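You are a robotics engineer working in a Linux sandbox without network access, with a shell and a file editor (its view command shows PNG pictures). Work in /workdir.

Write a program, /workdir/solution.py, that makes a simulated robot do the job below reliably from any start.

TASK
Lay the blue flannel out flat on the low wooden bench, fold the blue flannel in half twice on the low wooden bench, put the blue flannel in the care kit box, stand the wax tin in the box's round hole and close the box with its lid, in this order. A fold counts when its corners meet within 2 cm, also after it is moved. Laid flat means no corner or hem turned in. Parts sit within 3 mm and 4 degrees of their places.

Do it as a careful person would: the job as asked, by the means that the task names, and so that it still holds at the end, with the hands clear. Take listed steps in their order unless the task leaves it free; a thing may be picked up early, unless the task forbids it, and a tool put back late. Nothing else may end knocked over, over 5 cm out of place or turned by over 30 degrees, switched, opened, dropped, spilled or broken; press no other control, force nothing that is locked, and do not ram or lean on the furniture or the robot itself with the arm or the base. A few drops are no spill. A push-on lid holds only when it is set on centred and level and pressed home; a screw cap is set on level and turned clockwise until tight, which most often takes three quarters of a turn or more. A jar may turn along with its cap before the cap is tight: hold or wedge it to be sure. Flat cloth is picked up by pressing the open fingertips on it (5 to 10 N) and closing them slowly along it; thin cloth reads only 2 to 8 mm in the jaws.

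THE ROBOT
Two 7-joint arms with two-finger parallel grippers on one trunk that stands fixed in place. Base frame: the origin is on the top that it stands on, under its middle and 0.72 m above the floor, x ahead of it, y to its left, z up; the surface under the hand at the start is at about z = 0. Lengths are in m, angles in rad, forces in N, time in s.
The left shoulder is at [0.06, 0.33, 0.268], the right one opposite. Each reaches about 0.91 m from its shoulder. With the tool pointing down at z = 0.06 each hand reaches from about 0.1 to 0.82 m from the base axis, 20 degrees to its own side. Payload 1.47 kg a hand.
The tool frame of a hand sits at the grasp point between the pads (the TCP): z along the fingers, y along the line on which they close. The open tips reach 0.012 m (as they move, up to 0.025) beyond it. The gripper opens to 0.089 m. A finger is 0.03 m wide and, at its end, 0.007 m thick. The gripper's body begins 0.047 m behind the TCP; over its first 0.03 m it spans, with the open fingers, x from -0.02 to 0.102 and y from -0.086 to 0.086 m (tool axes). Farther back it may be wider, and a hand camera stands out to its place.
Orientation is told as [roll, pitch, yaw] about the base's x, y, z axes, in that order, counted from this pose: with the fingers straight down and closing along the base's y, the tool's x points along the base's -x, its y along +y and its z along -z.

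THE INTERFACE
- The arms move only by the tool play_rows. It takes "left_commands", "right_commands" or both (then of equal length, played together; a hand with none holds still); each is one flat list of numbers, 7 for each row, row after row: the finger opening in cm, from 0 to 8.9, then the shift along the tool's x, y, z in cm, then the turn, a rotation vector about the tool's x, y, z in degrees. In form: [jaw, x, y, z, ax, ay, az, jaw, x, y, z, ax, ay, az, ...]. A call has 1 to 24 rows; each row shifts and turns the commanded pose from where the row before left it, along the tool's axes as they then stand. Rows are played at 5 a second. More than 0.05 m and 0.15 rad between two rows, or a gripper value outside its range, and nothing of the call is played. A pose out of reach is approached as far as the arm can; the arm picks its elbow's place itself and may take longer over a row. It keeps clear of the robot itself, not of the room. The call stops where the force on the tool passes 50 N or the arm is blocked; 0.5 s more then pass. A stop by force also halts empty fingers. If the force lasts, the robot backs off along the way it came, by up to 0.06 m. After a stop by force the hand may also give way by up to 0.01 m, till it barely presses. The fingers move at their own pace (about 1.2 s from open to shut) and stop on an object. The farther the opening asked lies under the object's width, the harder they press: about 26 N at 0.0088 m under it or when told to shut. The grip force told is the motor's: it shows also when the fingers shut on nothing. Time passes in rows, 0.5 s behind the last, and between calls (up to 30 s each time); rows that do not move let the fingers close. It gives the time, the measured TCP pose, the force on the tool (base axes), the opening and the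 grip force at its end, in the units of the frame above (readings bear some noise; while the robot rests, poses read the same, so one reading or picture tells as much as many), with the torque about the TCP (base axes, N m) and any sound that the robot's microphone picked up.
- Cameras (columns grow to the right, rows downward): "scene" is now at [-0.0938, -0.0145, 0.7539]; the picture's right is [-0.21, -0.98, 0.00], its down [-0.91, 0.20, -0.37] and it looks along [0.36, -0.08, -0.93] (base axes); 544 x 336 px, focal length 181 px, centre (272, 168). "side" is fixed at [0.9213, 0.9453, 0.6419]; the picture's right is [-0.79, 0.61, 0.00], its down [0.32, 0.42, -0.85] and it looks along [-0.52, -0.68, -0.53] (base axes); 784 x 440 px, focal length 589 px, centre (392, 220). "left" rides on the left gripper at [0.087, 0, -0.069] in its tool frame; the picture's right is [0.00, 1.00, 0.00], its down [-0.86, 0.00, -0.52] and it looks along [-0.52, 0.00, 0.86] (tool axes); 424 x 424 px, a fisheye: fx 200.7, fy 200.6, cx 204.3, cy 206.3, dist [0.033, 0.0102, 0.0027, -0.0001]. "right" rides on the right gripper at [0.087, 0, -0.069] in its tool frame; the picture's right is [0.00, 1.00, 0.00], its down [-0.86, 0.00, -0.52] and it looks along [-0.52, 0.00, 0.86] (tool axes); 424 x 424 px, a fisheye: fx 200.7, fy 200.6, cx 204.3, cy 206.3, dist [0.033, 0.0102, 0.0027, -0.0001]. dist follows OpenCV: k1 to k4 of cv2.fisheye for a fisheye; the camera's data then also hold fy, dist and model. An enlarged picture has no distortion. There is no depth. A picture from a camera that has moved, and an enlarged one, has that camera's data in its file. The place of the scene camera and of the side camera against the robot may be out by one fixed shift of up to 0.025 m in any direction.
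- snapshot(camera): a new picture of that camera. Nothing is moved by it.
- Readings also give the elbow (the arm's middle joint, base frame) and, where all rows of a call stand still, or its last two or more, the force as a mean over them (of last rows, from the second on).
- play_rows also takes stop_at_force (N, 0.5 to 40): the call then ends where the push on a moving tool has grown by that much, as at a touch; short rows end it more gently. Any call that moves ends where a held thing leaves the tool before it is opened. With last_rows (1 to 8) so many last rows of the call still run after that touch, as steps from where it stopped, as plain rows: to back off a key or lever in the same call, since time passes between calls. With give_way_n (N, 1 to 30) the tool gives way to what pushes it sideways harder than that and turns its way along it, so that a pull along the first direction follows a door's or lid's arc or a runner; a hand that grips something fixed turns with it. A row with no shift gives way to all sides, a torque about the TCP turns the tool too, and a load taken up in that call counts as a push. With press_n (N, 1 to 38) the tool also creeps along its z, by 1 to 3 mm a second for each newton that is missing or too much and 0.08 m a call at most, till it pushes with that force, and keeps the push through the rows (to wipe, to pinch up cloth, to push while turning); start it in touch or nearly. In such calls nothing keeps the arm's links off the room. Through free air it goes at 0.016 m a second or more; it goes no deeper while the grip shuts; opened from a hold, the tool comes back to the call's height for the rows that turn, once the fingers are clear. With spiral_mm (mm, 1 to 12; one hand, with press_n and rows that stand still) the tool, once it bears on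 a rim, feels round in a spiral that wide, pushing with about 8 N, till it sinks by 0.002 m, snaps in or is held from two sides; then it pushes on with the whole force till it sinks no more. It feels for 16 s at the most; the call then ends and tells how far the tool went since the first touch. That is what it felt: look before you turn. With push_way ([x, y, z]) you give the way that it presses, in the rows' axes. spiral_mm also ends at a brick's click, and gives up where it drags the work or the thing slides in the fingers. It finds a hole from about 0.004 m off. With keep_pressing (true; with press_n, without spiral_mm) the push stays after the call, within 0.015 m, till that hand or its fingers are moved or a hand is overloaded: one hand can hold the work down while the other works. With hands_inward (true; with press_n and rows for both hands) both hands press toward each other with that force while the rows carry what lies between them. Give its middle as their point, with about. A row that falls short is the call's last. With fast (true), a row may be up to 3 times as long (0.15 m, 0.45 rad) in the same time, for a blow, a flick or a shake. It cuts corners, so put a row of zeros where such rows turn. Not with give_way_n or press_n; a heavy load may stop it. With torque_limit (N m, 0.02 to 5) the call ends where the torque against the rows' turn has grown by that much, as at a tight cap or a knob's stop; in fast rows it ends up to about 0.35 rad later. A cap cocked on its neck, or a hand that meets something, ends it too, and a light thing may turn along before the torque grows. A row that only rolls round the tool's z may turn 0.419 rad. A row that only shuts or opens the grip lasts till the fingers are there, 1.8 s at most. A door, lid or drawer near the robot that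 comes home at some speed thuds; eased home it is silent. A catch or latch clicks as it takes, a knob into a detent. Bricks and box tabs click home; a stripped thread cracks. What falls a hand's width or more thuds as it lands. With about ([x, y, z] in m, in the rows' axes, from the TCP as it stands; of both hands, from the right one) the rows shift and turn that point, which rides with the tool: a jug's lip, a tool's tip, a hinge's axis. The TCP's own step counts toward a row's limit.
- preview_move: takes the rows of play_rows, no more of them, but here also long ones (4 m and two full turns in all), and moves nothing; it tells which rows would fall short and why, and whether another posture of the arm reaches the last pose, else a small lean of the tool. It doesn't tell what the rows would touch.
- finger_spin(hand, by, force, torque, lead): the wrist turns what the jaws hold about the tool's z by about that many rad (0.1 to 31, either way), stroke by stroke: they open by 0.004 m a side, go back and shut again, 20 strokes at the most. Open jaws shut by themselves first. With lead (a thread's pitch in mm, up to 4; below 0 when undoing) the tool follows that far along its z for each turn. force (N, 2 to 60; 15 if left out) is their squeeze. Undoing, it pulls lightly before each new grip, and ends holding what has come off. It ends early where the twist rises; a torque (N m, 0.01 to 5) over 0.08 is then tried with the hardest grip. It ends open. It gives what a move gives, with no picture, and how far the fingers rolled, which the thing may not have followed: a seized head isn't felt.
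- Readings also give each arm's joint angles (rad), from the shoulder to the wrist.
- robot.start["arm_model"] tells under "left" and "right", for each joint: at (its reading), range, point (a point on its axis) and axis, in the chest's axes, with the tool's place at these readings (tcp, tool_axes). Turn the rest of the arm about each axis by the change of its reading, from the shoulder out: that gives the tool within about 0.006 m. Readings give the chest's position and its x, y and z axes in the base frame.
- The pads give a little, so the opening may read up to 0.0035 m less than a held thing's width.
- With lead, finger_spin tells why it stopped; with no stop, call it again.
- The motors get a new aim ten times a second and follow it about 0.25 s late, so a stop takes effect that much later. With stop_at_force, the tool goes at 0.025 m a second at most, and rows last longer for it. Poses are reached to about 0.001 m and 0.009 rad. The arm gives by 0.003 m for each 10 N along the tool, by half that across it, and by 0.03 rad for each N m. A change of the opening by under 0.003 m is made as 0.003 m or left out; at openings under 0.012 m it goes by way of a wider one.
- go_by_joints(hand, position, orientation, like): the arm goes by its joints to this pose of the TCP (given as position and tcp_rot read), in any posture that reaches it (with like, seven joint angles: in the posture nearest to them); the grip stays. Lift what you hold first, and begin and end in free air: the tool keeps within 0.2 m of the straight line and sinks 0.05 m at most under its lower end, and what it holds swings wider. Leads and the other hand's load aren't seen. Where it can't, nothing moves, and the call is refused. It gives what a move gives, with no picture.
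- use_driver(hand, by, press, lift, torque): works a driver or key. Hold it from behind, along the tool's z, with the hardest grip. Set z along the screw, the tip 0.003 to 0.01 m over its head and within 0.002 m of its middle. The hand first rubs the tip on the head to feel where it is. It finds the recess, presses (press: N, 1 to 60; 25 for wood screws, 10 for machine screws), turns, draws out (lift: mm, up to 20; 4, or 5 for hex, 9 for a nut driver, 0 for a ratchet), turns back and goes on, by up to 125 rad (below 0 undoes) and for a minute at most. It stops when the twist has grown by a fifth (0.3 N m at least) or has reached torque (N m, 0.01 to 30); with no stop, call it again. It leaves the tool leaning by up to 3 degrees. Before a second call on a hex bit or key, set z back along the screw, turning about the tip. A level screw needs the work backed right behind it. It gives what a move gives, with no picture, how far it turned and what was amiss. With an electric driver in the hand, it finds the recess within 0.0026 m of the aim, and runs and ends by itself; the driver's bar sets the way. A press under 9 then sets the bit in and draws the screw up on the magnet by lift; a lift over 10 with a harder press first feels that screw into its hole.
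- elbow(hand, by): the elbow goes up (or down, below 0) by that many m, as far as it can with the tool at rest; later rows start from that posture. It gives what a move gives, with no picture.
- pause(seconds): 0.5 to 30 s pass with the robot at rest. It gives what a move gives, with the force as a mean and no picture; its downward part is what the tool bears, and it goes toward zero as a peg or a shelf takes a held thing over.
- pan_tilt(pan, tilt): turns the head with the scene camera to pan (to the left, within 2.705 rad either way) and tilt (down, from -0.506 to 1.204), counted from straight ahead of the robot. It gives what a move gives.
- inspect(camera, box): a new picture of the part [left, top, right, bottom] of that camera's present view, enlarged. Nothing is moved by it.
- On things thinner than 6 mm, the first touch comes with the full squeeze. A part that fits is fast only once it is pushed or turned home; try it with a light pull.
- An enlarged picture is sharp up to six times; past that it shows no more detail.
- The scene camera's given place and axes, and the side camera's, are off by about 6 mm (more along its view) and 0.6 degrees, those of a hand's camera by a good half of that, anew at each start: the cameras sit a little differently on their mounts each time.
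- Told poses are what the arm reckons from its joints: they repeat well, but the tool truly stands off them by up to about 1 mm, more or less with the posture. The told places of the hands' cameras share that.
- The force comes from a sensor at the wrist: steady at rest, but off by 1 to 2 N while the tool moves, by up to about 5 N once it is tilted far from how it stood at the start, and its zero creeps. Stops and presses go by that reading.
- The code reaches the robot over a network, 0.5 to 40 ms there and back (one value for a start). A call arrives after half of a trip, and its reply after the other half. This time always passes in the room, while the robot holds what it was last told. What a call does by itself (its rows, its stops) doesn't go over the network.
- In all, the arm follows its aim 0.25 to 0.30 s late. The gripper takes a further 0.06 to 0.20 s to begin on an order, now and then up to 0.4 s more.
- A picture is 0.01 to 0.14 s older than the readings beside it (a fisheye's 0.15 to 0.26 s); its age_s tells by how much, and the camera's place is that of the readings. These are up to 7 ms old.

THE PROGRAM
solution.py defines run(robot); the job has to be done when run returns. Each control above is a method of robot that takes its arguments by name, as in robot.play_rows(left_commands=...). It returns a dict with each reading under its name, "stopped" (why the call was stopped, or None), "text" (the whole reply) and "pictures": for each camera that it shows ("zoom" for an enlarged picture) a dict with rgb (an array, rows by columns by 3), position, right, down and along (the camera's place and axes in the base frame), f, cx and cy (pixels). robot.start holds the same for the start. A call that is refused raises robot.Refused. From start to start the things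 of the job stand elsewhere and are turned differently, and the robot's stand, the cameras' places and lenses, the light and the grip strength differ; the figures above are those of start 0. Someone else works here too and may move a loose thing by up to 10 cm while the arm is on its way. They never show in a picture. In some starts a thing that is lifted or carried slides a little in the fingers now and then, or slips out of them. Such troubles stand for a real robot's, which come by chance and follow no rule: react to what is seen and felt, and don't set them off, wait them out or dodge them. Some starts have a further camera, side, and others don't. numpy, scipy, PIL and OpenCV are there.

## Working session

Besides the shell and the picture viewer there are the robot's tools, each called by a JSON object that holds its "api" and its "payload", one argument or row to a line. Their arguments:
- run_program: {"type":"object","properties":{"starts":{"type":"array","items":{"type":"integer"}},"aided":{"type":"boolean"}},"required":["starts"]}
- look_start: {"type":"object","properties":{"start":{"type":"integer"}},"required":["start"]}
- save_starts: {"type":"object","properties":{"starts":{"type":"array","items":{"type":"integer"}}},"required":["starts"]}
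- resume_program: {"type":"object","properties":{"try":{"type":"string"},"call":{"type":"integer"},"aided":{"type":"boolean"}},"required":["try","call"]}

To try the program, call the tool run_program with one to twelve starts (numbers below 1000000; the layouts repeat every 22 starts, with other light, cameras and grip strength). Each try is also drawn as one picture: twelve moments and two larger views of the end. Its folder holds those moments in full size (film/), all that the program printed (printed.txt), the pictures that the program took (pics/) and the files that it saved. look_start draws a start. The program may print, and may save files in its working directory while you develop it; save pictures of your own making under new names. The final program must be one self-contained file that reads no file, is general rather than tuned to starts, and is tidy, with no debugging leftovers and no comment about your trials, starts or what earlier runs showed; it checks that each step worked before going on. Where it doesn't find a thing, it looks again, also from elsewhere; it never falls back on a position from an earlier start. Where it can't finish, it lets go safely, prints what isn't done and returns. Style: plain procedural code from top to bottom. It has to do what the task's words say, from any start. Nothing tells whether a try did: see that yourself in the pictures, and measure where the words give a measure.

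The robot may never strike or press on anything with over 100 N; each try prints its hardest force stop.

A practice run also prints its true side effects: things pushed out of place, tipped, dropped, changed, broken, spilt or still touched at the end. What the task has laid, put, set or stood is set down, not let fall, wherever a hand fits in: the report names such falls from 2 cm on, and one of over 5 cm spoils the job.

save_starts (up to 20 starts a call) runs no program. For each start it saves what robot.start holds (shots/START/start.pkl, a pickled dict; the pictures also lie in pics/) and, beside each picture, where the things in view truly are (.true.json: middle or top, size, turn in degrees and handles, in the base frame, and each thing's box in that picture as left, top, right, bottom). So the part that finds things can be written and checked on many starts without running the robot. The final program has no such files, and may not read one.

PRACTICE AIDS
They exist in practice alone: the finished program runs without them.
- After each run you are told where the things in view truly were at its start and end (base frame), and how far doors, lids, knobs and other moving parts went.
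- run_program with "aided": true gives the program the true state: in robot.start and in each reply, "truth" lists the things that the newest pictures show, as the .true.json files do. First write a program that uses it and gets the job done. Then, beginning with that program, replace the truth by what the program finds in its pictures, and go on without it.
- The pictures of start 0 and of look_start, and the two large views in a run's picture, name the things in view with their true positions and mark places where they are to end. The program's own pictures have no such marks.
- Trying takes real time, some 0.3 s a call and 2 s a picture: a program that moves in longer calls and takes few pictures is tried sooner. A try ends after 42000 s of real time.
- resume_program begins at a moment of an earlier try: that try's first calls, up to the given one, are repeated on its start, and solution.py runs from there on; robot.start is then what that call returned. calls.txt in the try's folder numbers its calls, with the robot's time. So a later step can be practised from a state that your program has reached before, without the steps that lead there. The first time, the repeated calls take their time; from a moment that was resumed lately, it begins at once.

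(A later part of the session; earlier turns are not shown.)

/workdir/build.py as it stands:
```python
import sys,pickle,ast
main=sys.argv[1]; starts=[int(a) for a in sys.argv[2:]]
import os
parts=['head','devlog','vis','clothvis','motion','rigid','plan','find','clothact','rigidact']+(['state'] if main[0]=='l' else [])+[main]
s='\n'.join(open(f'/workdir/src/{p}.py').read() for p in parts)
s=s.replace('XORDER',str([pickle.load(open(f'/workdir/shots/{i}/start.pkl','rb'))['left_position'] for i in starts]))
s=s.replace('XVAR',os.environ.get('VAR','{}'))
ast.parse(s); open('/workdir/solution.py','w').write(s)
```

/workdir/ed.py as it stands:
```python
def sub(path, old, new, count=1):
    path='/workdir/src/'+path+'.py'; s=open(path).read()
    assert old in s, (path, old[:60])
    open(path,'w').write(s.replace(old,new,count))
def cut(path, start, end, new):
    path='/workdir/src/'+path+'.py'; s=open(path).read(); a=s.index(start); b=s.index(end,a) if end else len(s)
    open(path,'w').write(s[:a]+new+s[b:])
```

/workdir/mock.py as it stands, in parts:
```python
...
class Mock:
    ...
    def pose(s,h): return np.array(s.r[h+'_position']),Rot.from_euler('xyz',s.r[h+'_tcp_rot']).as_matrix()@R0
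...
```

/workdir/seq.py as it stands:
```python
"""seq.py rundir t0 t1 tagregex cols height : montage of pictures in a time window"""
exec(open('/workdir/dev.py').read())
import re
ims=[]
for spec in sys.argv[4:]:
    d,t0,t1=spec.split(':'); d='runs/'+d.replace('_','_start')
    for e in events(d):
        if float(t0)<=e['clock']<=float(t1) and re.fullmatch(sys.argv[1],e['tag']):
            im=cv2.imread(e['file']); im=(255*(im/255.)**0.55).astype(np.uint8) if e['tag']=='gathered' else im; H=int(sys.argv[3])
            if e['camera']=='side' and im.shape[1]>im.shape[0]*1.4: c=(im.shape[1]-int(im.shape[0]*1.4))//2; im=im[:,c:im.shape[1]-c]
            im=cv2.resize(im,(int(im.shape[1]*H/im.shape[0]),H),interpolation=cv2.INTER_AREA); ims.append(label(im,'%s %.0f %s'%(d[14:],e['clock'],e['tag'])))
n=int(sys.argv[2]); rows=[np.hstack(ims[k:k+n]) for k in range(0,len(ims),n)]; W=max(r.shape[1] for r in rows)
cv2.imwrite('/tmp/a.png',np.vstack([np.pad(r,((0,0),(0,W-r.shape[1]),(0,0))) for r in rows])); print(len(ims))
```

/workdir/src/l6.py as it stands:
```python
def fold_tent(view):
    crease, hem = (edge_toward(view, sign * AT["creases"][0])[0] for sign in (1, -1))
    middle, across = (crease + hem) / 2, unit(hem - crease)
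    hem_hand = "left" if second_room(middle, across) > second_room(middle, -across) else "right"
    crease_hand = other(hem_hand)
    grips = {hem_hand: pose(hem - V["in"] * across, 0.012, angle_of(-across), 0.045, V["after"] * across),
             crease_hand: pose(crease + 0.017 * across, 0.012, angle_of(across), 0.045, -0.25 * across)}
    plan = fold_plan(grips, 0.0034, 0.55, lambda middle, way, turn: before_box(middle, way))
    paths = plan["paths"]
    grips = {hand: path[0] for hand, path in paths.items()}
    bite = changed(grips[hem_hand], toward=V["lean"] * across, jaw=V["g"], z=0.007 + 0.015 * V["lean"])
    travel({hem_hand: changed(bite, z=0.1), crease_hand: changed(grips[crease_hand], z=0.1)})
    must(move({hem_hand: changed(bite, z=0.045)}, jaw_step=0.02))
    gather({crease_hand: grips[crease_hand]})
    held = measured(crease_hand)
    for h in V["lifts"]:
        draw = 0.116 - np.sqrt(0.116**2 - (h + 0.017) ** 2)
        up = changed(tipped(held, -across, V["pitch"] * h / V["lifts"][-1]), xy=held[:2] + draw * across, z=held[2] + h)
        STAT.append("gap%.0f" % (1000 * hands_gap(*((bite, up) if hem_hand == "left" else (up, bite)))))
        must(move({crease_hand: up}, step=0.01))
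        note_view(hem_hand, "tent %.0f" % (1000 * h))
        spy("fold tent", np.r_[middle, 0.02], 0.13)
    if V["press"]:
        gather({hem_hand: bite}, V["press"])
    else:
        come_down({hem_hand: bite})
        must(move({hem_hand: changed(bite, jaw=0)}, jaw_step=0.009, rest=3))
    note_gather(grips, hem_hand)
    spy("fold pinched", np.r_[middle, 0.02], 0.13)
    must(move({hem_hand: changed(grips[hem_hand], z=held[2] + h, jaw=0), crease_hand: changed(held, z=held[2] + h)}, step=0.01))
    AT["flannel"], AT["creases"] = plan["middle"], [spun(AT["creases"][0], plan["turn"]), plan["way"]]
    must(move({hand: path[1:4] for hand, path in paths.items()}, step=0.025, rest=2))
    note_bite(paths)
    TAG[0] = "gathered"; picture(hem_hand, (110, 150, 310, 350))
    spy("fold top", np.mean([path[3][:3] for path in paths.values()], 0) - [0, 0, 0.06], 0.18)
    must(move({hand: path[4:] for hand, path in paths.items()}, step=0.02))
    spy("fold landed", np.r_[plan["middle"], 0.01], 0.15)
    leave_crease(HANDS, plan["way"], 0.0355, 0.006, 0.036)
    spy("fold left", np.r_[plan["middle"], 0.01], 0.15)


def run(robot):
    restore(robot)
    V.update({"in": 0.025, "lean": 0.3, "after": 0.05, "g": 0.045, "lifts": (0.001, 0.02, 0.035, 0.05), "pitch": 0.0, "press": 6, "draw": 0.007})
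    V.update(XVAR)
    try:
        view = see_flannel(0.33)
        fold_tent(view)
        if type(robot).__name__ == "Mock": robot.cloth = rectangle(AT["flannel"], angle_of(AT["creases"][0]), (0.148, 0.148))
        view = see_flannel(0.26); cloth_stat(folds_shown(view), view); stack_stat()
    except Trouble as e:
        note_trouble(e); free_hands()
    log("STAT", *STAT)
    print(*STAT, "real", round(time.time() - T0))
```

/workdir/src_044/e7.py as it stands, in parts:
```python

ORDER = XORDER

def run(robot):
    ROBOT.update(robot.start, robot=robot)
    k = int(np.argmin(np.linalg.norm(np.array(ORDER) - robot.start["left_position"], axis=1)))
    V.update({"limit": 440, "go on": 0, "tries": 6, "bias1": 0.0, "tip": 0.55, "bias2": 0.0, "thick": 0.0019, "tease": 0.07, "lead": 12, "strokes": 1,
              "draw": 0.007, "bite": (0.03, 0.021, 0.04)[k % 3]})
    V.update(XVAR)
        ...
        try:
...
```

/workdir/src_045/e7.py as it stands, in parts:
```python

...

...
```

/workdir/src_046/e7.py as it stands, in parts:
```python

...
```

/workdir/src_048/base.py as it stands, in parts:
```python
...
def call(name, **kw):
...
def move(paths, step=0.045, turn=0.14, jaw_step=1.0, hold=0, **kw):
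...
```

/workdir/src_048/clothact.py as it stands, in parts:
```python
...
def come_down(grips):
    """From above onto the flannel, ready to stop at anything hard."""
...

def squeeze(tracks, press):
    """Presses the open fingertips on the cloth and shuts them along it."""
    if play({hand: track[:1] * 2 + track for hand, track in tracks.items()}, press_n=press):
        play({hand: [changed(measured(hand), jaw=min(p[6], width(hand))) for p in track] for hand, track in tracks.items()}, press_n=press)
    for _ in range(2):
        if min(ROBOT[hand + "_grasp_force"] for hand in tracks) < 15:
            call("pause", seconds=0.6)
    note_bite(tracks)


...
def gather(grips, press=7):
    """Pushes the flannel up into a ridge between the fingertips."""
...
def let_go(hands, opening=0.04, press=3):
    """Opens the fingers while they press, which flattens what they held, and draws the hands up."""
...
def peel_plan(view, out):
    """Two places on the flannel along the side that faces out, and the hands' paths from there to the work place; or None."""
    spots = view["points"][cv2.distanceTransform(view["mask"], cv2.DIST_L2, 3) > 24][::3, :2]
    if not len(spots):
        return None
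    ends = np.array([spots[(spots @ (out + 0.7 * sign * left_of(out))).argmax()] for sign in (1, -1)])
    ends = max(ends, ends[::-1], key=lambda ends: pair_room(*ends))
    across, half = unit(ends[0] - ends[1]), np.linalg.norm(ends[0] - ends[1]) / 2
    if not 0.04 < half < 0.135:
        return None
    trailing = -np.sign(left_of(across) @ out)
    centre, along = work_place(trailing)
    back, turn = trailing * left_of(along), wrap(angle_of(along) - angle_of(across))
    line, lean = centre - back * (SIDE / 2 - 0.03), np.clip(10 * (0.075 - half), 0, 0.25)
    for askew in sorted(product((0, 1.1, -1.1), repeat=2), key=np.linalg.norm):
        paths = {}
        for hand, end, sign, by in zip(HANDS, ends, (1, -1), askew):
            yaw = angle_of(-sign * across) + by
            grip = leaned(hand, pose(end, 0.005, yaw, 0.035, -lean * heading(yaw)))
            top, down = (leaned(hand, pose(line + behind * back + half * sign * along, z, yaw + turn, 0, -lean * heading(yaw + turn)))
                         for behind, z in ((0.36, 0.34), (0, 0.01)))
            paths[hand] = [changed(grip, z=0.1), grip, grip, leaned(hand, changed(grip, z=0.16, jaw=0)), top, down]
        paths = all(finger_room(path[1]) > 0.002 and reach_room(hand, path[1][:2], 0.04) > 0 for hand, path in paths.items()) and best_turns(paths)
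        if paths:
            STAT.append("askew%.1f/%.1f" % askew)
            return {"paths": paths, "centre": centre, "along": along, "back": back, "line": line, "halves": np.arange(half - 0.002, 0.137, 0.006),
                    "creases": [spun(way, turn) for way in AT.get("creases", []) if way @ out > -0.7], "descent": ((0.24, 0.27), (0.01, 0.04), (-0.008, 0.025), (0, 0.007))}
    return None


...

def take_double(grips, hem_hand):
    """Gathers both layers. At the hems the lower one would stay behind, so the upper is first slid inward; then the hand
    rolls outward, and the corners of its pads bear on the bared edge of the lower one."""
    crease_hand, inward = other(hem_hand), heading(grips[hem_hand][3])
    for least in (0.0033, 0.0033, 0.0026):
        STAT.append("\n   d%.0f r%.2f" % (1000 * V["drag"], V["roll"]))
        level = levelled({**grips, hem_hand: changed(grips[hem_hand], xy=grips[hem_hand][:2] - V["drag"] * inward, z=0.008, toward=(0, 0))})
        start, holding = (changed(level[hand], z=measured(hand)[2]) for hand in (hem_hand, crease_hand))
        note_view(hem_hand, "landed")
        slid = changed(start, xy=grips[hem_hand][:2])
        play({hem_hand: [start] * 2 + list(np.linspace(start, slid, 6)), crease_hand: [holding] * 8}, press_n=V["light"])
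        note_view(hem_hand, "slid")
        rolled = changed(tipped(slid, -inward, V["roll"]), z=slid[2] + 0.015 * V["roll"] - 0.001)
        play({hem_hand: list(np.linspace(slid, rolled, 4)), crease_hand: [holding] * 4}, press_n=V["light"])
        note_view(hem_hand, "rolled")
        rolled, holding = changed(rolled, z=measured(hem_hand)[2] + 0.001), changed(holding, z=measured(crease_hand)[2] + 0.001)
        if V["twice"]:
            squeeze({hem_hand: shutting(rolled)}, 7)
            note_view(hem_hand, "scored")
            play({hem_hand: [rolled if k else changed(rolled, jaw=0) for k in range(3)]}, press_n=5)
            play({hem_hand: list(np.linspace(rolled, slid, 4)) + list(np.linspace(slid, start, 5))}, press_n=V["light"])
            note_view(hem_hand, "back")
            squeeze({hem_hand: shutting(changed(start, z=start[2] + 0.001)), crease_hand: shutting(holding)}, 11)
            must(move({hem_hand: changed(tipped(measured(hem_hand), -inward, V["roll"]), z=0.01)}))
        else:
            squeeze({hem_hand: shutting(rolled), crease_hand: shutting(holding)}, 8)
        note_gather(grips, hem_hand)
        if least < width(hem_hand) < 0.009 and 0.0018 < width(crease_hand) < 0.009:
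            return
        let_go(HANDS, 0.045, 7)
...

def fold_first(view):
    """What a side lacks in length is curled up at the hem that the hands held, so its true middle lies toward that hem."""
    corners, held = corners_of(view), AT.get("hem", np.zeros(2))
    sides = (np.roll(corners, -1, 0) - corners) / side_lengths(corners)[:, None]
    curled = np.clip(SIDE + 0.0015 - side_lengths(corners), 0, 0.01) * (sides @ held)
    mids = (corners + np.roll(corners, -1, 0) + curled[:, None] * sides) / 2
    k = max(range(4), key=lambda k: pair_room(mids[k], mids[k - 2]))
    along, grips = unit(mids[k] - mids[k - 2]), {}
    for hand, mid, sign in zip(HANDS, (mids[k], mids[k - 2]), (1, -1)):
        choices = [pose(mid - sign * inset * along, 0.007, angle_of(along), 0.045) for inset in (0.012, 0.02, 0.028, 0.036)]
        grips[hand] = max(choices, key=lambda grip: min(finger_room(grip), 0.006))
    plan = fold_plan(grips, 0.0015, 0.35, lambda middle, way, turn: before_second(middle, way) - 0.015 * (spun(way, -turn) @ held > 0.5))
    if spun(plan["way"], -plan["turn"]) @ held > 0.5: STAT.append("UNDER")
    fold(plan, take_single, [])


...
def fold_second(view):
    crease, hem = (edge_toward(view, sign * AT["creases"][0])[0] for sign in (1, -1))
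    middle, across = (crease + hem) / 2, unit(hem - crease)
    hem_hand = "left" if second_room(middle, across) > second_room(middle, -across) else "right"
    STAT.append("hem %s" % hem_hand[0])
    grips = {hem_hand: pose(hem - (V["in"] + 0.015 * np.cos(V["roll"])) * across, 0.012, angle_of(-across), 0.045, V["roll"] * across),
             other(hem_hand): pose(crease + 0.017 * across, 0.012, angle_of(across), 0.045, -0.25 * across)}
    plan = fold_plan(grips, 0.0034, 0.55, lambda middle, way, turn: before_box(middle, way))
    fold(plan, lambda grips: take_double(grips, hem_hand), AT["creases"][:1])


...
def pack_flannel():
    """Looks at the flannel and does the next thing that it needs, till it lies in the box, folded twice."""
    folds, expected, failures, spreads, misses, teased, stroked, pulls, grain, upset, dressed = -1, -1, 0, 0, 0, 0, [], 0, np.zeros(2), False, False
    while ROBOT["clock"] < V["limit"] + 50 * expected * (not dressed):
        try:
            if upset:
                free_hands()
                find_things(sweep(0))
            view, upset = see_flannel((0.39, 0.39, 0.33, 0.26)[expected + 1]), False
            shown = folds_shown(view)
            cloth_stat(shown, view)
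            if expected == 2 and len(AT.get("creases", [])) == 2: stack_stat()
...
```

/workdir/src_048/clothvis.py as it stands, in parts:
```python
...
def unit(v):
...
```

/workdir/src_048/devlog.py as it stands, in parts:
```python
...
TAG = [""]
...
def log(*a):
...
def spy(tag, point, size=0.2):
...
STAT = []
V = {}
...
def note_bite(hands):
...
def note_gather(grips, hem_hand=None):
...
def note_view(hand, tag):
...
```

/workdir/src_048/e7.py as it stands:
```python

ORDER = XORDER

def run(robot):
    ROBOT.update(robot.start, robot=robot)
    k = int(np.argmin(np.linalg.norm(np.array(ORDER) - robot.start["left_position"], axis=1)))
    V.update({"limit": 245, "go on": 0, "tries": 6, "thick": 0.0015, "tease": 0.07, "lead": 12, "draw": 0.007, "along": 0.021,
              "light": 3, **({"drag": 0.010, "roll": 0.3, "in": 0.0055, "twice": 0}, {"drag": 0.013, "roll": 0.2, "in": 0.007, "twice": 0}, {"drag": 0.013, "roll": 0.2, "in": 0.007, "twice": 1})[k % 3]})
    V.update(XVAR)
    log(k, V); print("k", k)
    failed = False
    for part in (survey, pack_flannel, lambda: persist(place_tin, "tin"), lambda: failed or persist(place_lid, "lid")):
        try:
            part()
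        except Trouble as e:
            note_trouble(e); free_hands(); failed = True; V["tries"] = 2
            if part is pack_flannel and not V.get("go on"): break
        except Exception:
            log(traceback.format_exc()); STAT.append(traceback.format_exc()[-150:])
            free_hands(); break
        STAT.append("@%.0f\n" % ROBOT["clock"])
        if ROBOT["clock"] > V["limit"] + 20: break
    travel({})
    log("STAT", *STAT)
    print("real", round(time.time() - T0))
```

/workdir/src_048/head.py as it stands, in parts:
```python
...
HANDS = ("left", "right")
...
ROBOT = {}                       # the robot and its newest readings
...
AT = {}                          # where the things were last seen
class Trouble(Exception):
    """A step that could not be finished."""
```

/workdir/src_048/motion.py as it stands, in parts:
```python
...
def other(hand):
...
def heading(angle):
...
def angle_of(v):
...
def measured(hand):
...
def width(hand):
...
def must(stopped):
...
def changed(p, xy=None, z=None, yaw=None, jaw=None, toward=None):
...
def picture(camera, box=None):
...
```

View /tmp/a.png

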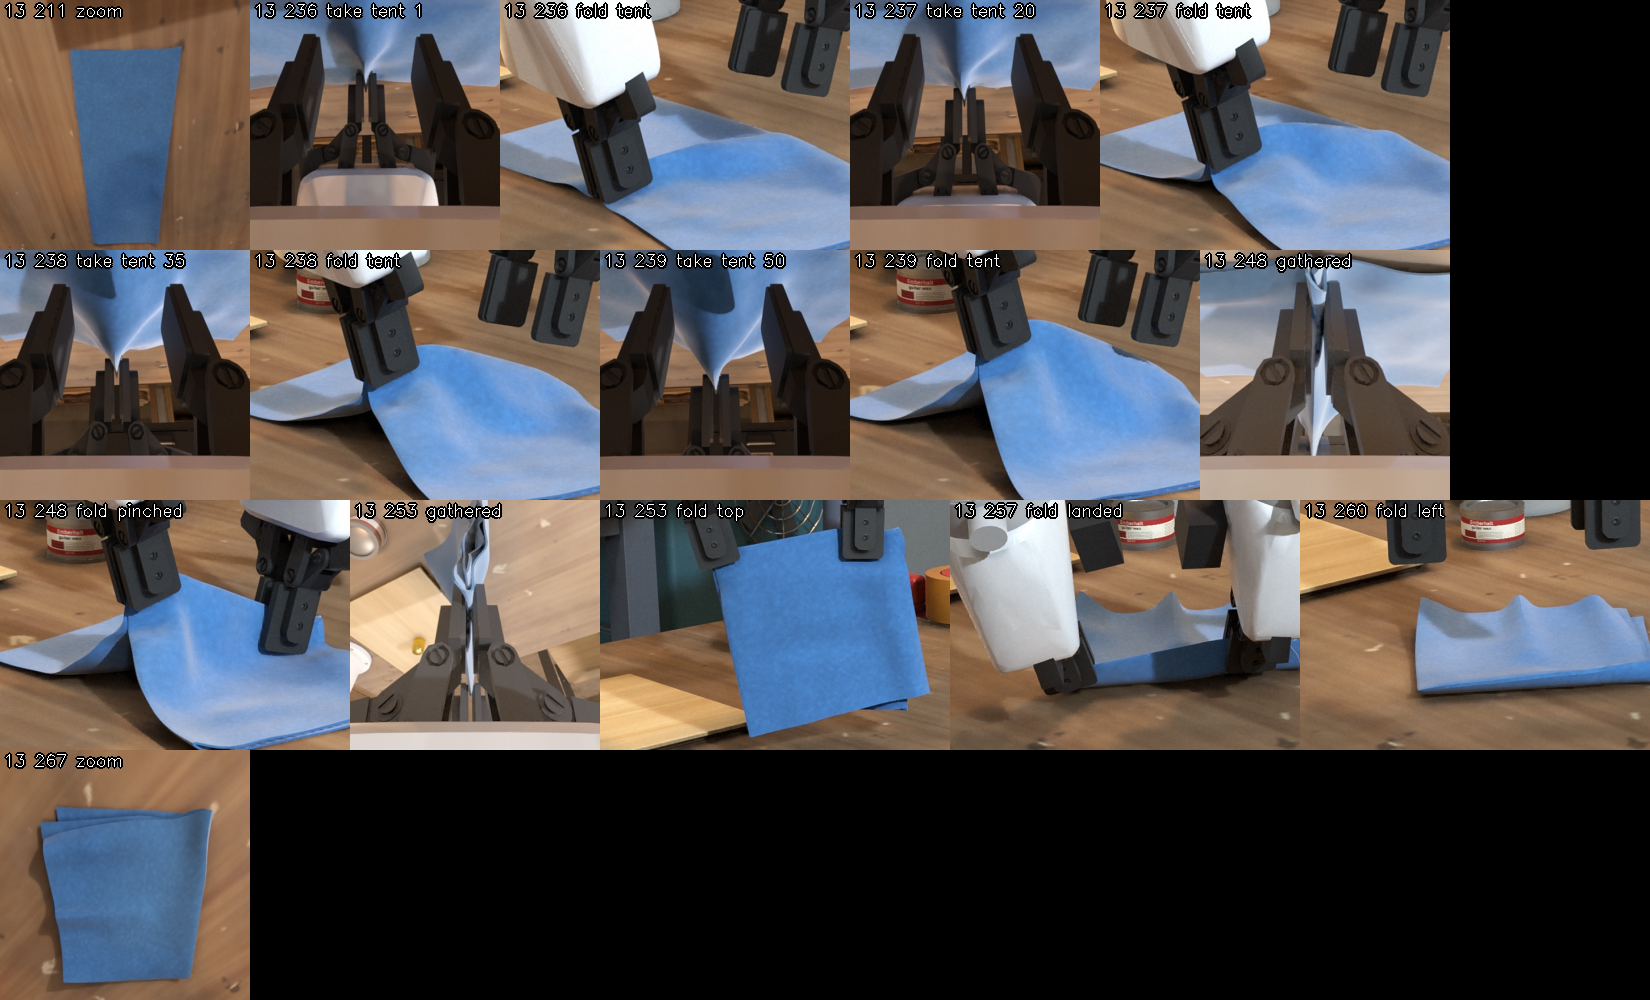

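```bash
cd /workdir && PYTHONPATH=. python3 - <<'EOF'
from ed import *
sub('l6','''        note_view(hem_hand, "tent %.0f" % (1000 * h))''','''        TAG[0] = "take tent %.0f" % (1000 * h); picture(hem_hand, (130, 110, 290, 270))''')
sub('l6','z=0.007 + 0.015 * V["lean"])','z=V["z"] + 0.015 * V["lean"])')
sub('l6','''        come_down({hem_hand: bite})
''','''        come_down({hem_hand: bite})
        TAG[0] = "take down"; picture(hem_hand, (130, 150, 290, 310))
''')
sub('l6','"press": 6,','"press": 6, "z": 0.007,')
EOF
VAR='{"in":0.018,"lean":0.2,"after":0.05,"g":0.045,"lifts":(0.001,0.015,0.03),"press":0,"z":0.004}' python3 build.py l6 && python3 mock.py 13 | tail -2
```

```text
13 way13 turn-22 tip0.55 r4.0 gap50 gap47 gap45 sym-149,-149,147,147 l4.0/r4.0 
 37s s2 a0.25 [148 148 148 148] o0.99 z10: 0(-74 -74 z0) 1(-74 74 z0) 2(74 74 z0) 3(74 -74 z0)
```

{"api": "resume_program", "payload": {
  "try": "048_start13",
  "call": 145,
  "aided": true
}}

```text
start 13: the program ran to its end; ended at 272 s after 43 calls; force stops 0; side effects: none; picture: runs/052_start13/film.png
truly, at the start (base frame, m): blue flannel middle [0.359, 0.099, 0.017], its own corners [[0.329, 0.005, 0.008], [0.42, 0.082, 0.002], [0.388, 0.195, 0.003], [0.251, 0.062, 0.002]], 28% lying open; low wooden bench top [0.297, 0.17, 0.0], turned 45.0 degrees; care kit box inside top [0.711, 0.23, 0.005], turned 45.0 degrees; red wax tin middle [0.126, -0.011, 0.016], turned 74.0 degrees; maple box lid middle [0.22, -0.223, 0.018], turned 43.0 degrees
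truly, at the end (base frame, m): blue flannel middle [0.402, 0.037, 0.004], its own corners [[0.312, 0.088, 0.003], [0.316, 0.082, 0.001], [0.324, 0.088, 0.001], [0.32, 0.088, 0.007]], 27% lying open; low wooden bench top [0.297, 0.17, 0.0], turned 45.0 degrees; care kit box inside top [0.711, 0.23, 0.005], turned 45.0 degrees; red wax tin middle [0.126, -0.011, 0.016], turned 74.0 degrees; maple box lid middle [0.22, -0.223, 0.018], turned 43.0 degrees; care kit box middle [0.686, 0.254, 0.022], turned 45.0 degrees
way13 turn-22 tip0.55 r4.0 gap51 gap48 gap46 sym133,-133,-134,128 l4.4/r4.0 
 272s s2 a0.27 [12] o0.27 z17: 0(5 3 z3) 1(3 -4 z1) 2(-6 0 z1) 3(-2 1 z7) real 755
```

```bash
cd /workdir; python3 seq.py 'take.*|gathered|fold.*|zoom' 5 250 052_13:212:270
```

```text
13
```

View /tmp/a.png

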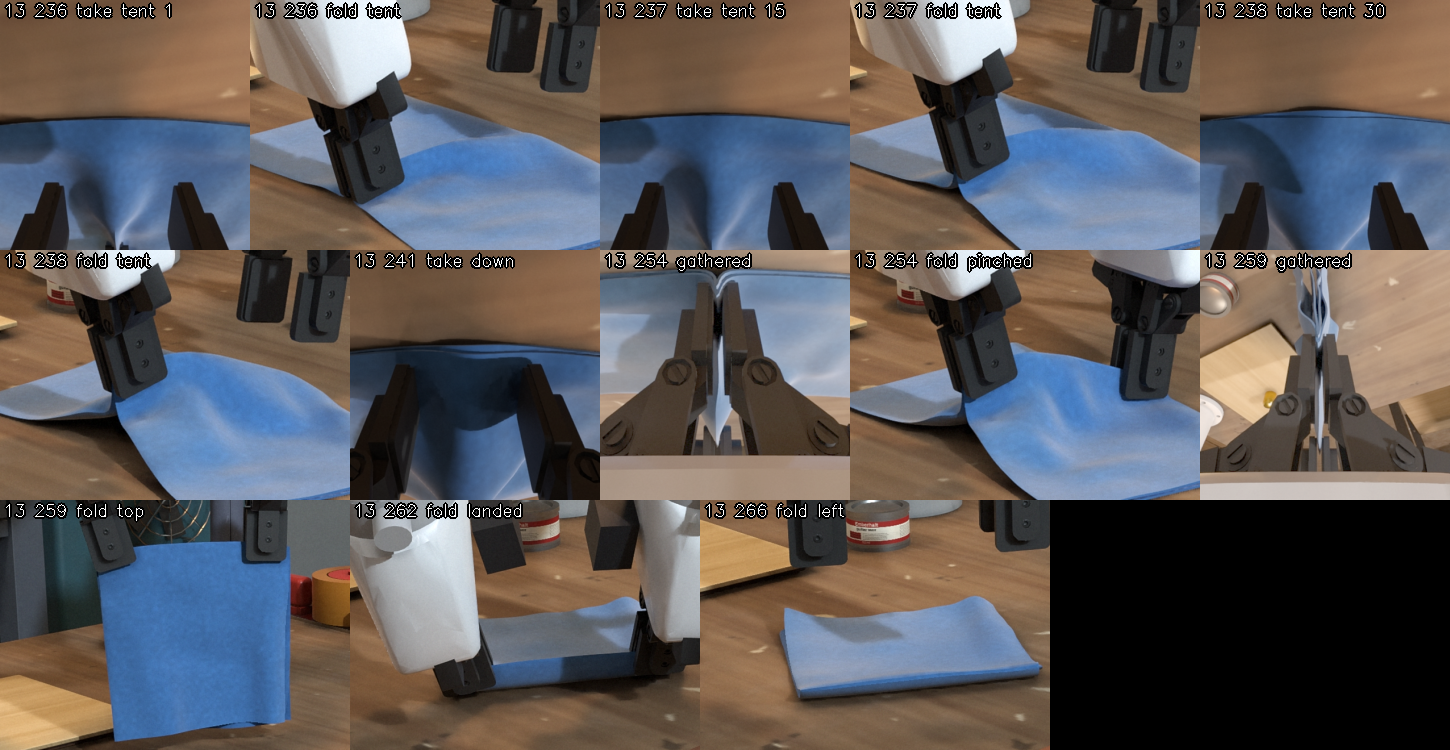

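```bash
cd /workdir && PYTHONPATH=. python3 - <<'EOF'
from ed import *
cut('clothact','def take_double(grips, hem_hand):','def fold_first(view):','''def take_double(grips, hem_hand):
    """At the hems a gather would leave the lower layer behind. So one hand gathers the crease and raises both layers into a
    ridge, and the other shuts on the end of that ridge, just clear of the bench."""
    crease_hand, outward = other(hem_hand), -heading(grips[hem_hand][3])
    bite = changed(grips[hem_hand], z=V["z"] + 0.003, toward=0.2 * outward)
    gather({crease_hand: grips[crease_hand]})
    held = measured(crease_hand)
    for lift in (V["lift"], V["lift"] + 0.012)[:2 * (0.0018 < width(crease_hand) < 0.009)]:
        must(move({crease_hand: changed(held, xy=held[:2] + (0.116 - np.sqrt(0.116**2 - (lift + 0.017) ** 2)) * outward, z=held[2] + lift)}, step=0.01))
        come_down({hem_hand: bite})
        TAG[0] = "take down"; picture(hem_hand, (130, 150, 290, 310))
        shut(hem_hand, bite)
        note_gather(grips, hem_hand)
        if 0.0031 < width(hem_hand) < 0.009:
            return must(move({hem_hand: changed(grips[hem_hand], z=0.03, jaw=0), crease_hand: changed(held, z=0.03)}, step=0.01))
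        must(move({hem_hand: bite}, rest=2))
    must(move({crease_hand: changed(held, z=0.007)}, step=0.01))
    let_go(HANDS, 0.045, 7)
    raise Trouble("the fingers got a poor bite")


''')
sub('clothact','''    for _ in range(2):
        if min(ROBOT[hand + "_grasp_force"] for hand in tracks) < 15:
            call("pause", seconds=0.6)
    note_bite(tracks)
''','''    wait_for_grip(tracks)
''')
sub('clothact','''def squeeze(tracks, press):''','''def wait_for_grip(hands):
    for _ in range(2):
        if min(ROBOT[hand + "_grasp_force"] for hand in hands) < 15:
            call("pause", seconds=0.6)
    note_bite(hands)


def shut(hand, p):
    must(move({hand: changed(p, jaw=0)}, rest=2))
    wait_for_grip([hand])


def squeeze(tracks, press):''')
sub('clothact','''pose(hem - (V["in"] + 0.015 * np.cos(V["roll"])) * across, 0.012, angle_of(-across), 0.045, V["roll"] * across),''','''pose(hem - V["in"] * across, 0.012, angle_of(-across), 0.045, 0.05 * across),''')
sub('clothact','''    mids = (corners + np.roll(corners, -1, 0) + curled[:, None] * sides) / 2
''','''    mids = (corners + np.roll(corners, -1, 0) + curled[:, None] * sides) / 2 - 0.001 * held
''')
sub('clothact','''    spots = view["points"][cv2.distanceTransform(view["mask"], cv2.DIST_L2, 3) > 24][::3, :2]
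    if not len(spots):''','''    spots, reach = view["points"][cv2.distanceTransform(view["mask"], cv2.DIST_L2, 3) > 24][::3, :2], view["outline"] @ out
    bared = 2 * np.clip(np.ptp(reach) - 0.15, 0, 0.014) * (len(AT.get("creases", [])) == 1)
    spots = spots[spots @ out < reach.max() - 0.024 - bared]
    if not len(spots):''')
sub('clothact','''    while ROBOT["clock"] < V["limit"] + 50 * expected * (not dressed):''','''    while ROBOT["clock"] < V["limit"] + V["more"] * (expected == 2) * (not dressed):''')
sub('clothact','''    note_bite(paths)
    must(move({hand: path[4:]''','''    note_bite(paths)
    if creases: spy("fold top", np.mean([path[3][:3] for path in paths.values()], 0) - [0, 0, 0.06], 0.18)
    must(move({hand: path[4:]''')
s=open('src/e7.py').read()
a=s.index('    k = int('); b=s.index('    V.update(XVAR)')
s=s[:a]+'''    k = int(round(1e4 * sum(robot.start["left_position"] + robot.start["right_position"])))
    V.update({"limit": 275, "more": 50, "go on": 0, "tries": 6, "thick": 0.0015, "tease": 0.07, "lead": 12, "draw": 0.007, "along": 0.021,
              **({"lift": 0.03, "in": 0.018, "z": 0.004}, {"lift": 0.037, "in": 0.018, "z": 0.004}, {"lift": 0.03, "in": 0.022, "z": 0.003})[k % 3]})
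'''+s[b:]
s=s.replace('ORDER = XORDER\n','').replace('log(k, V); print("k", k)','log(k, V); STAT.append("\\n variant %d" % (k % 3))')
open('src/e7.py','w').write(s)
EOF
cat src/e7.py | head -12; python3 build.py e7 && python3 mock.py 13 | tail -12
```

```text
def run(robot):
    ROBOT.update(robot.start, robot=robot)
    k = int(round(1e4 * sum(robot.start["left_position"] + robot.start["right_position"])))
    V.update({"limit": 275, "more": 50, "go on": 0, "tries": 6, "thick": 0.0015, "tease": 0.07, "lead": 12, "draw": 0.007, "along": 0.021,
              **({"lift": 0.03, "in": 0.018, "z": 0.004}, {"lift": 0.037, "in": 0.018, "z": 0.004}, {"lift": 0.03, "in": 0.022, "z": 0.003})[k % 3]})
    V.update(XVAR)
    log(k, V); STAT.append("\n variant %d" % (k % 3))
    failed = False
    for part in (survey, pack_flannel, lambda: persist(place_tin, "tin"), lambda: failed or persist(place_lid, "lid")):
        try:
 87s s0 a1.01 D17/16 [296 296 296 296] o0.99 z10: diag 31 in45 pull9.7 
 101s s0 a1.01 D17/17 [296 296 296 296] o0.99 z10: diag 31 in45 pull9.9 
 115s s0 a1.01 D17/16 [296 296 296 296] o0.99 z10: diag 31 in45 pull9.5 
 129s s0 a1.01 D17/16 [296 296 296 296] o0.99 z10: way121 turn-15 tip0.35 l4.0/r4.0 sym147,147,-149,-149 l4.0/r4.0 
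 153s s1 a0.51 [0 0] o0.99 z10: hem r way9 turn-22 tip0.55 l4.0 r4.0 sym148,-148,-148,148 l4.0/r4.0 
 184s s2 a0.26 [148 148 150 150] o0.99 z10: 0(-74 -75 z0) 1(74 -75 z0) 2(74 75 z0) 3(-74 75 z0) dress5 stop F0.0 
 195s s2 a0.26 [148 148 150 150] o0.99 z10: 0(-74 -75 z0) 1(74 -75 z0) 2(74 75 z0) 3(-74 75 z0) l4.0 l4.0 l4.0 
 215s s2 a0.24 [150 150 150 150] o0.99 z10: 0(-75 -75 z0) 1(75 -75 z0) 2(75 75 z0) 3(-75 75 z0) dress5 stop F0.0 
 226s s2 a0.24 [150 150 150 150] o0.99 z10: 0(-75 -75 z0) 1(75 -75 z0) 2(75 75 z0) 3(-75 75 z0) @228
 l51.0 held x-0.0 z-13.0 s1.15/1.48 touch-0.0 top18.0 tin off1.4 @261
 lid z10.5 t0.3 l20.0 held x0.1 z0.1 a-0.0 s1.00 touch0.0 lid z48.4 t0.0 top48.0 pressed48.0 @298
```

```bash
cd /workdir && PYTHONPATH=. python3 - <<'EOF'
from ed import *
sub('clothact','''    crease_hand, outward = other(hem_hand), -heading(grips[hem_hand][3])
''','''    crease_hand = other(hem_hand)
    outward = unit(grips[hem_hand][:2] - grips[crease_hand][:2])
''')
EOF
python3 build.py e7 && python3 mock.py 5 | tail -6; rm -rf src_053; cp -r src src_053
```

```text
 198s s2 a0.26 [148 148 150 150] o0.99 z10: 0(-74 -75 z0) 1(74 -75 z0) 2(74 75 z0) 3(-74 75 z0) l4.0 l4.0 l4.0 
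 219s s2 a0.24 [150 150 150 150] o0.99 z10: 0(-75 -75 z0) 1(75 -75 z0) 2(75 75 z0) 3(-75 75 z0) dress5 stop F-0.1 
 230s s2 a0.24 [150 150 150 150] o0.99 z10: 0(-75 -75 z0) 1(75 -75 z0) 2(75 75 z0) 3(-75 75 z0) @232
 l51.0 held x0.4 z-13.0 s1.16/1.48 touch0.0 top18.0 tin off1.4 @282
 lid z10.4 t0.0 l20.0 held x-0.1 z0.2 a-0.0 s1.00 touch0.0 lid z48.3 t0.0 top48.0 pressed48.0 @319
```

{"api": "run_program", "payload": {
  "starts": [26,27,28,29,30,31,32,33,34,35,36,37],
  "aided": true
}}

```text
start 26: the program ran to its end; ended at 291 s after 180 calls; force stops 0; side effects: none; picture: runs/053_start26/film.png
truly, at the start (base frame, m): blue flannel middle [0.422, 0.048, 0.018], its own corners [[0.391, -0.03, 0.001], [0.489, 0.018, 0.002], [0.463, 0.152, 0.001], [0.304, 0.021, 0.003]], 30% lying open; low wooden bench top [0.297, 0.17, 0.0], turned 45.0 degrees; care kit box inside top [0.711, 0.23, 0.005], turned 45.0 degrees; red wax tin middle [0.112, -0.02, 0.016], turned 52.0 degrees; maple box lid middle [0.215, -0.185, 0.018], turned 138.0 degrees; care kit box middle [0.686, 0.254, 0.022], turned 45.0 degrees
truly, at the end (base frame, m): blue flannel middle [0.706, 0.236, 0.009], its own corners [[0.603, 0.241, 0.007], [0.61, 0.235, 0.006], [0.611, 0.254, 0.008], [0.611, 0.255, 0.01]], 27% lying open; low wooden bench top [0.297, 0.17, 0.0], turned 45.0 degrees; care kit box inside top [0.711, 0.23, 0.005], turned 45.0 degrees; red wax tin middle [0.112, -0.02, 0.016], turned 52.0 degrees; maple box lid middle [0.215, -0.185, 0.018], turned 138.0 degrees; care kit box middle [0.686, 0.254, 0.022], turned 45.0 degrees
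real 2025

start 27: the program ran to its end; ended at 300 s after 196 calls; force stops 0; side effects: none; picture: runs/053_start27/film.png
truly, at the start (base frame, m): blue flannel middle [0.444, -0.025, 0.018], its own corners [[0.41, -0.104, 0.007], [0.509, -0.055, 0.002], [0.454, 0.104, 0.001], [0.348, -0.061, 0.003]], 28% lying open; low wooden bench top [0.262, 0.134, 0.0], turned 45.0 degrees; care kit box inside top [0.675, 0.194, 0.005], turned 45.0 degrees; red wax tin middle [0.093, -0.043, 0.016], turned 56.0 degrees; maple box lid middle [0.226, -0.195, 0.018], turned -42.0 degrees
truly, at the end (base frame, m): blue flannel middle [0.442, 0.041, 0.002], its own corners [[0.434, -0.164, 0.001], [0.643, 0.043, 0.001], [0.446, 0.25, 0.001], [0.247, 0.035, 0.007]], 99% lying open; low wooden bench top [0.262, 0.134, 0.0], turned 45.0 degrees; care kit box inside top [0.675, 0.194, 0.005], turned 45.0 degrees; red wax tin middle [0.093, -0.043, 0.016], turned 56.0 degrees; maple box lid middle [0.226, -0.195, 0.018], turned -42.0 degrees; care kit box middle [0.651, 0.219, 0.022], turned 45.0 degrees
real 1765

start 28: the program ran to its end; ended at 284 s after 207 calls; force stops 0; side effects: none; picture: runs/053_start28/film.png
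truly, at the start (base frame, m): blue flannel middle [0.403, 0.004, 0.016], its own corners [[0.372, -0.074, 0.001], [0.463, -0.011, 0.002], [0.434, 0.118, 0.001], [0.284, -0.06, 0.001]], 35% lying open; low wooden bench top [0.332, 0.134, 0.0], turned 45.0 degrees; care kit box inside top [0.746, 0.194, 0.005], turned 45.0 degrees; red wax tin middle [0.157, -0.056, 0.016], turned 46.0 degrees; maple box lid middle [0.31, -0.206, 0.019], turned 157.0 degrees
truly, at the end (base frame, m): blue flannel middle [0.45, 0.085, 0.001], its own corners [[0.491, -0.116, 0.001], [0.654, 0.128, 0.001], [0.408, 0.287, 0.001], [0.249, 0.04, 0.001]], 99% lying open; low wooden bench top [0.332, 0.134, 0.0], turned 45.0 degrees; care kit box inside top [0.746, 0.194, 0.005], turned 45.0 degrees; red wax tin middle [0.157, -0.056, 0.016], turned 46.0 degrees; maple box lid middle [0.31, -0.206, 0.018], turned 157.0 degrees
real 1734

start 29: the program ran to its end; ended at 307 s after 201 calls; force stops 0; side effects: none; picture: runs/053_start29/film.png
truly, at the start (base frame, m): blue flannel middle [0.428, 0.034, 0.019], its own corners [[0.406, -0.042, 0.001], [0.485, 0.033, 0.002], [0.453, 0.134, 0.003], [0.337, -0.018, 0.003]], 28% lying open; low wooden bench top [0.297, 0.17, 0.0], turned 45.0 degrees; care kit box inside top [0.711, 0.23, 0.005], turned 45.0 degrees; red wax tin middle [0.124, -0.022, 0.016], turned 55.0 degrees; maple box lid middle [0.24, -0.205, 0.018], turned 54.0 degrees; care kit box middle [0.686, 0.254, 0.022], turned 45.0 degrees
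truly, at the end (base frame, m): blue flannel middle [0.342, 0.121, 0.005], its own corners [[0.326, 0.276, 0.001], [0.468, 0.035, 0.001], [0.47, 0.026, 0.001], [0.334, 0.27, 0.01]], 45% lying open; low wooden bench top [0.297, 0.17, 0.0], turned 45.0 degrees; care kit box inside top [0.711, 0.23, 0.005], turned 45.0 degrees; red wax tin middle [0.124, -0.022, 0.016], turned 55.0 degrees; maple box lid middle [0.24, -0.205, 0.018], turned 54.0 degrees; care kit box middle [0.686, 0.254, 0.022], turned 45.0 degrees
real 2113

start 30: the program ran to its end; ended at 328 s after 208 calls; force stops 0; side effects: none; picture: runs/053_start30/film.png
truly, at the start (base frame, m): blue flannel middle [0.428, 0.118, 0.017], its own corners [[0.395, 0.039, 0.005], [0.496, 0.082, 0.002], [0.485, 0.217, 0.001], [0.314, 0.088, 0.004]], 33% lying open; low wooden bench top [0.297, 0.17, 0.0], turned 45.0 degrees; care kit box inside top [0.711, 0.23, 0.005], turned 45.0 degrees; red wax tin middle [0.125, -0.038, 0.016], turned 53.0 degrees; maple box lid middle [0.244, -0.195, 0.018], turned -40.0 degrees; care kit box middle [0.686, 0.255, 0.022], turned 45.0 degrees
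truly, at the end (base frame, m): blue flannel middle [0.377, 0.133, 0.009], its own corners [[0.355, 0.143, 0.001], [0.475, 0.057, 0.001], [0.525, 0.088, 0.001], [0.337, 0.272, 0.015]], 43% lying open; low wooden bench top [0.297, 0.17, 0.0], turned 45.0 degrees; care kit box inside top [0.711, 0.23, 0.005], turned 45.0 degrees; red wax tin middle [0.125, -0.038, 0.016], turned 53.0 degrees; maple box lid middle [0.244, -0.195, 0.018], turned -40.0 degrees; care kit box middle [0.686, 0.255, 0.022], turned 45.0 degrees
real 2214

start 31: the program ran to its end; ended at 312 s after 205 calls; force stops 0; side effects: none; picture: runs/053_start31/film.png
truly, at the start (base frame, m): blue flannel middle [0.452, 0.018, 0.017], its own corners [[0.446, -0.073, 0.01], [0.518, 0.008, 0.001], [0.46, 0.121, 0.001], [0.353, -0.056, 0.002]], 30% lying open; low wooden bench top [0.297, 0.17, 0.0], turned 45.0 degrees; care kit box inside top [0.711, 0.23, 0.005], turned 45.0 degrees; red wax tin middle [0.13, -0.007, 0.016], turned 59.0 degrees; maple box lid middle [0.264, -0.189, 0.018], turned -18.0 degrees; care kit box middle [0.686, 0.254, 0.022], turned 45.0 degrees
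truly, at the end (base frame, m): blue flannel middle [0.714, 0.236, 0.009], its own corners [[0.612, 0.238, 0.009], [0.618, 0.235, 0.007], [0.615, 0.246, 0.006], [0.614, 0.237, 0.011]], 26% lying open; low wooden bench top [0.297, 0.17, 0.0], turned 45.0 degrees; care kit box inside top [0.711, 0.23, 0.005], turned 45.0 degrees; red wax tin middle [0.13, -0.007, 0.016], turned 59.0 degrees; maple box lid middle [0.264, -0.189, 0.018], turned -18.0 degrees; care kit box middle [0.686, 0.254, 0.022], turned 45.0 degrees
real 1948

start 32: the program ran to its end; ended at 378 s after 244 calls; force stops 0; side effects: none; picture: runs/053_start32/film.png
truly, at the start (base frame, m): blue flannel middle [0.425, 0.058, 0.017], its own corners [[0.41, -0.025, 0.001], [0.492, 0.045, 0.002], [0.458, 0.158, 0.017], [0.316, -0.005, 0.004]], 32% lying open; low wooden bench top [0.297, 0.099, 0.0], turned 45.0 degrees; care kit box inside top [0.711, 0.159, 0.005], turned 45.0 degrees; red wax tin middle [0.132, -0.084, 0.016], turned 35.0 degrees; maple box lid middle [0.3, -0.265, 0.018], turned 140.0 degrees; care kit box middle [0.686, 0.184, 0.022], turned 45.0 degrees
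truly, at the end (base frame, m): blue flannel middle [0.339, 0.122, 0.006], its own corners [[0.306, 0.281, 0.002], [0.477, 0.065, 0.001], [0.472, 0.061, 0.003], [0.304, 0.259, 0.018]], 45% lying open; low wooden bench top [0.297, 0.099, 0.0], turned 45.0 degrees; care kit box inside top [0.711, 0.159, 0.005], turned 45.0 degrees; red wax tin middle [0.132, -0.084, 0.016], turned 35.0 degrees; maple box lid middle [0.3, -0.265, 0.018], turned 140.0 degrees
real 2464

start 33: the program ran to its end; ended at 321 s after 202 calls; force stops 0; side effects: none; picture: runs/053_start33/film.png
truly, at the start (base frame, m): blue flannel middle [0.455, 0.08, 0.018], its own corners [[0.439, -0.001, 0.006], [0.512, 0.077, 0.001], [0.465, 0.193, 0.001], [0.364, 0.019, 0.004]], 30% lying open; low wooden bench top [0.297, 0.17, 0.0], turned 45.0 degrees; care kit box inside top [0.711, 0.23, 0.005], turned 45.0 degrees; red wax tin middle [0.124, -0.026, 0.016], turned 47.0 degrees; maple box lid middle [0.26, -0.179, 0.018], turned 114.0 degrees; care kit box middle [0.686, 0.254, 0.022], turned 45.0 degrees
truly, at the end (base frame, m): blue flannel middle [0.359, 0.19, 0.01], its own corners [[0.374, 0.3, 0.001], [0.326, 0.17, 0.001], [0.317, 0.143, 0.001], [0.386, 0.297, 0.006]], 26% lying open; low wooden bench top [0.297, 0.17, 0.0], turned 45.0 degrees; care kit box inside top [0.711, 0.23, 0.005], turned 45.0 degrees; red wax tin middle [0.124, -0.026, 0.016], turned 47.0 degrees; maple box lid middle [0.26, -0.186, 0.018], turned 112.0 degrees; care kit box middle [0.686, 0.254, 0.022], turned 45.0 degrees
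real 2408

start 34: the program ran to its end; ended at 387 s after 227 calls; force stops 0; side effects: none; picture: runs/053_start34/film.png
truly, at the start (base frame, m): blue flannel middle [0.47, 0.024, 0.017], its own corners [[0.439, -0.069, 0.006], [0.533, -0.004, 0.002], [0.523, 0.118, 0.016], [0.35, -0.02, 0.002]], 34% lying open; low wooden bench top [0.332, 0.134, 0.0], turned 45.0 degrees; care kit box inside top [0.746, 0.194, 0.005], turned 45.0 degrees; red wax tin middle [0.159, -0.041, 0.016], turned 52.0 degrees; maple box lid middle [0.28, -0.232, 0.018], turned -58.0 degrees; care kit box middle [0.721, 0.219, 0.022], turned 45.0 degrees
truly, at the end (base frame, m): blue flannel middle [0.363, 0.073, 0.007], its own corners [[0.262, 0.08, 0.001], [0.287, 0.118, 0.003], [0.304, 0.137, 0.003], [0.31, 0.121, 0.005]], 26% lying open; low wooden bench top [0.332, 0.134, 0.0], turned 45.0 degrees; care kit box inside top [0.746, 0.194, 0.005], turned 45.0 degrees; red wax tin middle [0.159, -0.041, 0.016], turned 52.0 degrees; maple box lid middle [0.28, -0.232, 0.018], turned -58.0 degrees
truly, parts that move: small brown carton front bottom flap turns from 90 (shut) to 0 (open) degrees: 0 at the start, 0 to 0 on the way, 0 at the end
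real 3135

start 35: the program ran to its end; ended at 311 s after 205 calls; force stops 0; side effects: none; picture: runs/053_start35/film.png
truly, at the start (base frame, m): blue flannel middle [0.359, 0.099, 0.017], its own corners [[0.329, 0.005, 0.008], [0.42, 0.082, 0.002], [0.388, 0.195, 0.003], [0.251, 0.062, 0.002]], 28% lying open; low wooden bench top [0.297, 0.17, 0.0], turned 45.0 degrees; care kit box inside top [0.711, 0.23, 0.005], turned 45.0 degrees; red wax tin middle [0.126, -0.011, 0.016], turned 74.0 degrees; maple box lid middle [0.22, -0.223, 0.018], turned 43.0 degrees
truly, at the end (base frame, m): blue flannel middle [0.703, 0.234, 0.009], its own corners [[0.598, 0.237, 0.008], [0.605, 0.232, 0.007], [0.61, 0.239, 0.006], [0.608, 0.252, 0.01]], 28% lying open; low wooden bench top [0.297, 0.17, 0.0], turned 45.0 degrees; care kit box inside top [0.711, 0.23, 0.005], turned 45.0 degrees; red wax tin middle [0.126, -0.011, 0.016], turned 74.0 degrees; maple box lid middle [0.22, -0.223, 0.018], turned 43.0 degrees; care kit box middle [0.686, 0.254, 0.022], turned 45.0 degrees
real 2032

start 36: the program ran to its end; ended at 282 s after 177 calls; force stops 0; side effects: none; picture: runs/053_start36/film.png
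truly, at the start (base frame, m): blue flannel middle [0.415, 0.028, 0.018], its own corners [[0.378, -0.056, 0.002], [0.477, 0.006, 0.002], [0.456, 0.149, 0.001], [0.29, -0.001, 0.003]], 34% lying open; low wooden bench top [0.297, 0.17, 0.0], turned 45.0 degrees; care kit box inside top [0.711, 0.23, 0.005], turned 45.0 degrees; red wax tin middle [0.133, -0.009, 0.016], turned 32.0 degrees; maple box lid middle [0.234, -0.159, 0.018], turned 126.0 degrees; care kit box middle [0.686, 0.254, 0.022], turned 45.0 degrees
truly, at the end (base frame, m): blue flannel middle [0.341, 0.184, 0.013], its own corners [[0.39, 0.251, 0.001], [0.341, 0.238, 0.002], [0.319, 0.246, 0.002], [0.359, 0.293, 0.001]], 24% lying open; low wooden bench top [0.297, 0.17, 0.0], turned 45.0 degrees; care kit box inside top [0.711, 0.23, 0.005], turned 45.0 degrees; red wax tin middle [0.133, -0.009, 0.016], turned 32.0 degrees; maple box lid middle [0.234, -0.159, 0.018], turned 126.0 degrees; care kit box middle [0.686, 0.254, 0.022], turned 45.0 degrees
real 2029

start 37: the program ran to its end; ended at 383 s after 250 calls; force stops 0; side effects: none; picture: runs/053_start37/film.png
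truly, at the start (base frame, m): blue flannel middle [0.386, 0.048, 0.017], its own corners [[0.338, -0.012, 0.004], [0.444, 0.015, 0.002], [0.451, 0.122, 0.014], [0.267, 0.028, 0.005]], 29% lying open; low wooden bench top [0.297, 0.17, 0.0], turned 45.0 degrees; care kit box inside top [0.711, 0.23, 0.005], turned 45.0 degrees; red wax tin middle [0.126, -0.04, 0.016], turned 70.0 degrees; maple box lid middle [0.284, -0.179, 0.018], turned 112.0 degrees; care kit box middle [0.686, 0.254, 0.022], turned 45.0 degrees
truly, at the end (base frame, m): blue flannel middle [0.338, 0.214, 0.023], its own corners [[0.311, 0.224, 0.001], [0.323, 0.208, 0.002], [0.305, 0.204, 0.001], [0.369, 0.252, 0.001]], 18% lying open; low wooden bench top [0.297, 0.17, 0.0], turned 45.0 degrees; care kit box inside top [0.711, 0.23, 0.005], turned 45.0 degrees; red wax tin middle [0.126, -0.04, 0.016], turned 70.0 degrees; maple box lid middle [0.284, -0.179, 0.018], turned 112.0 degrees; care kit box middle [0.686, 0.254, 0.022], turned 45.0 degrees
real 3039
```

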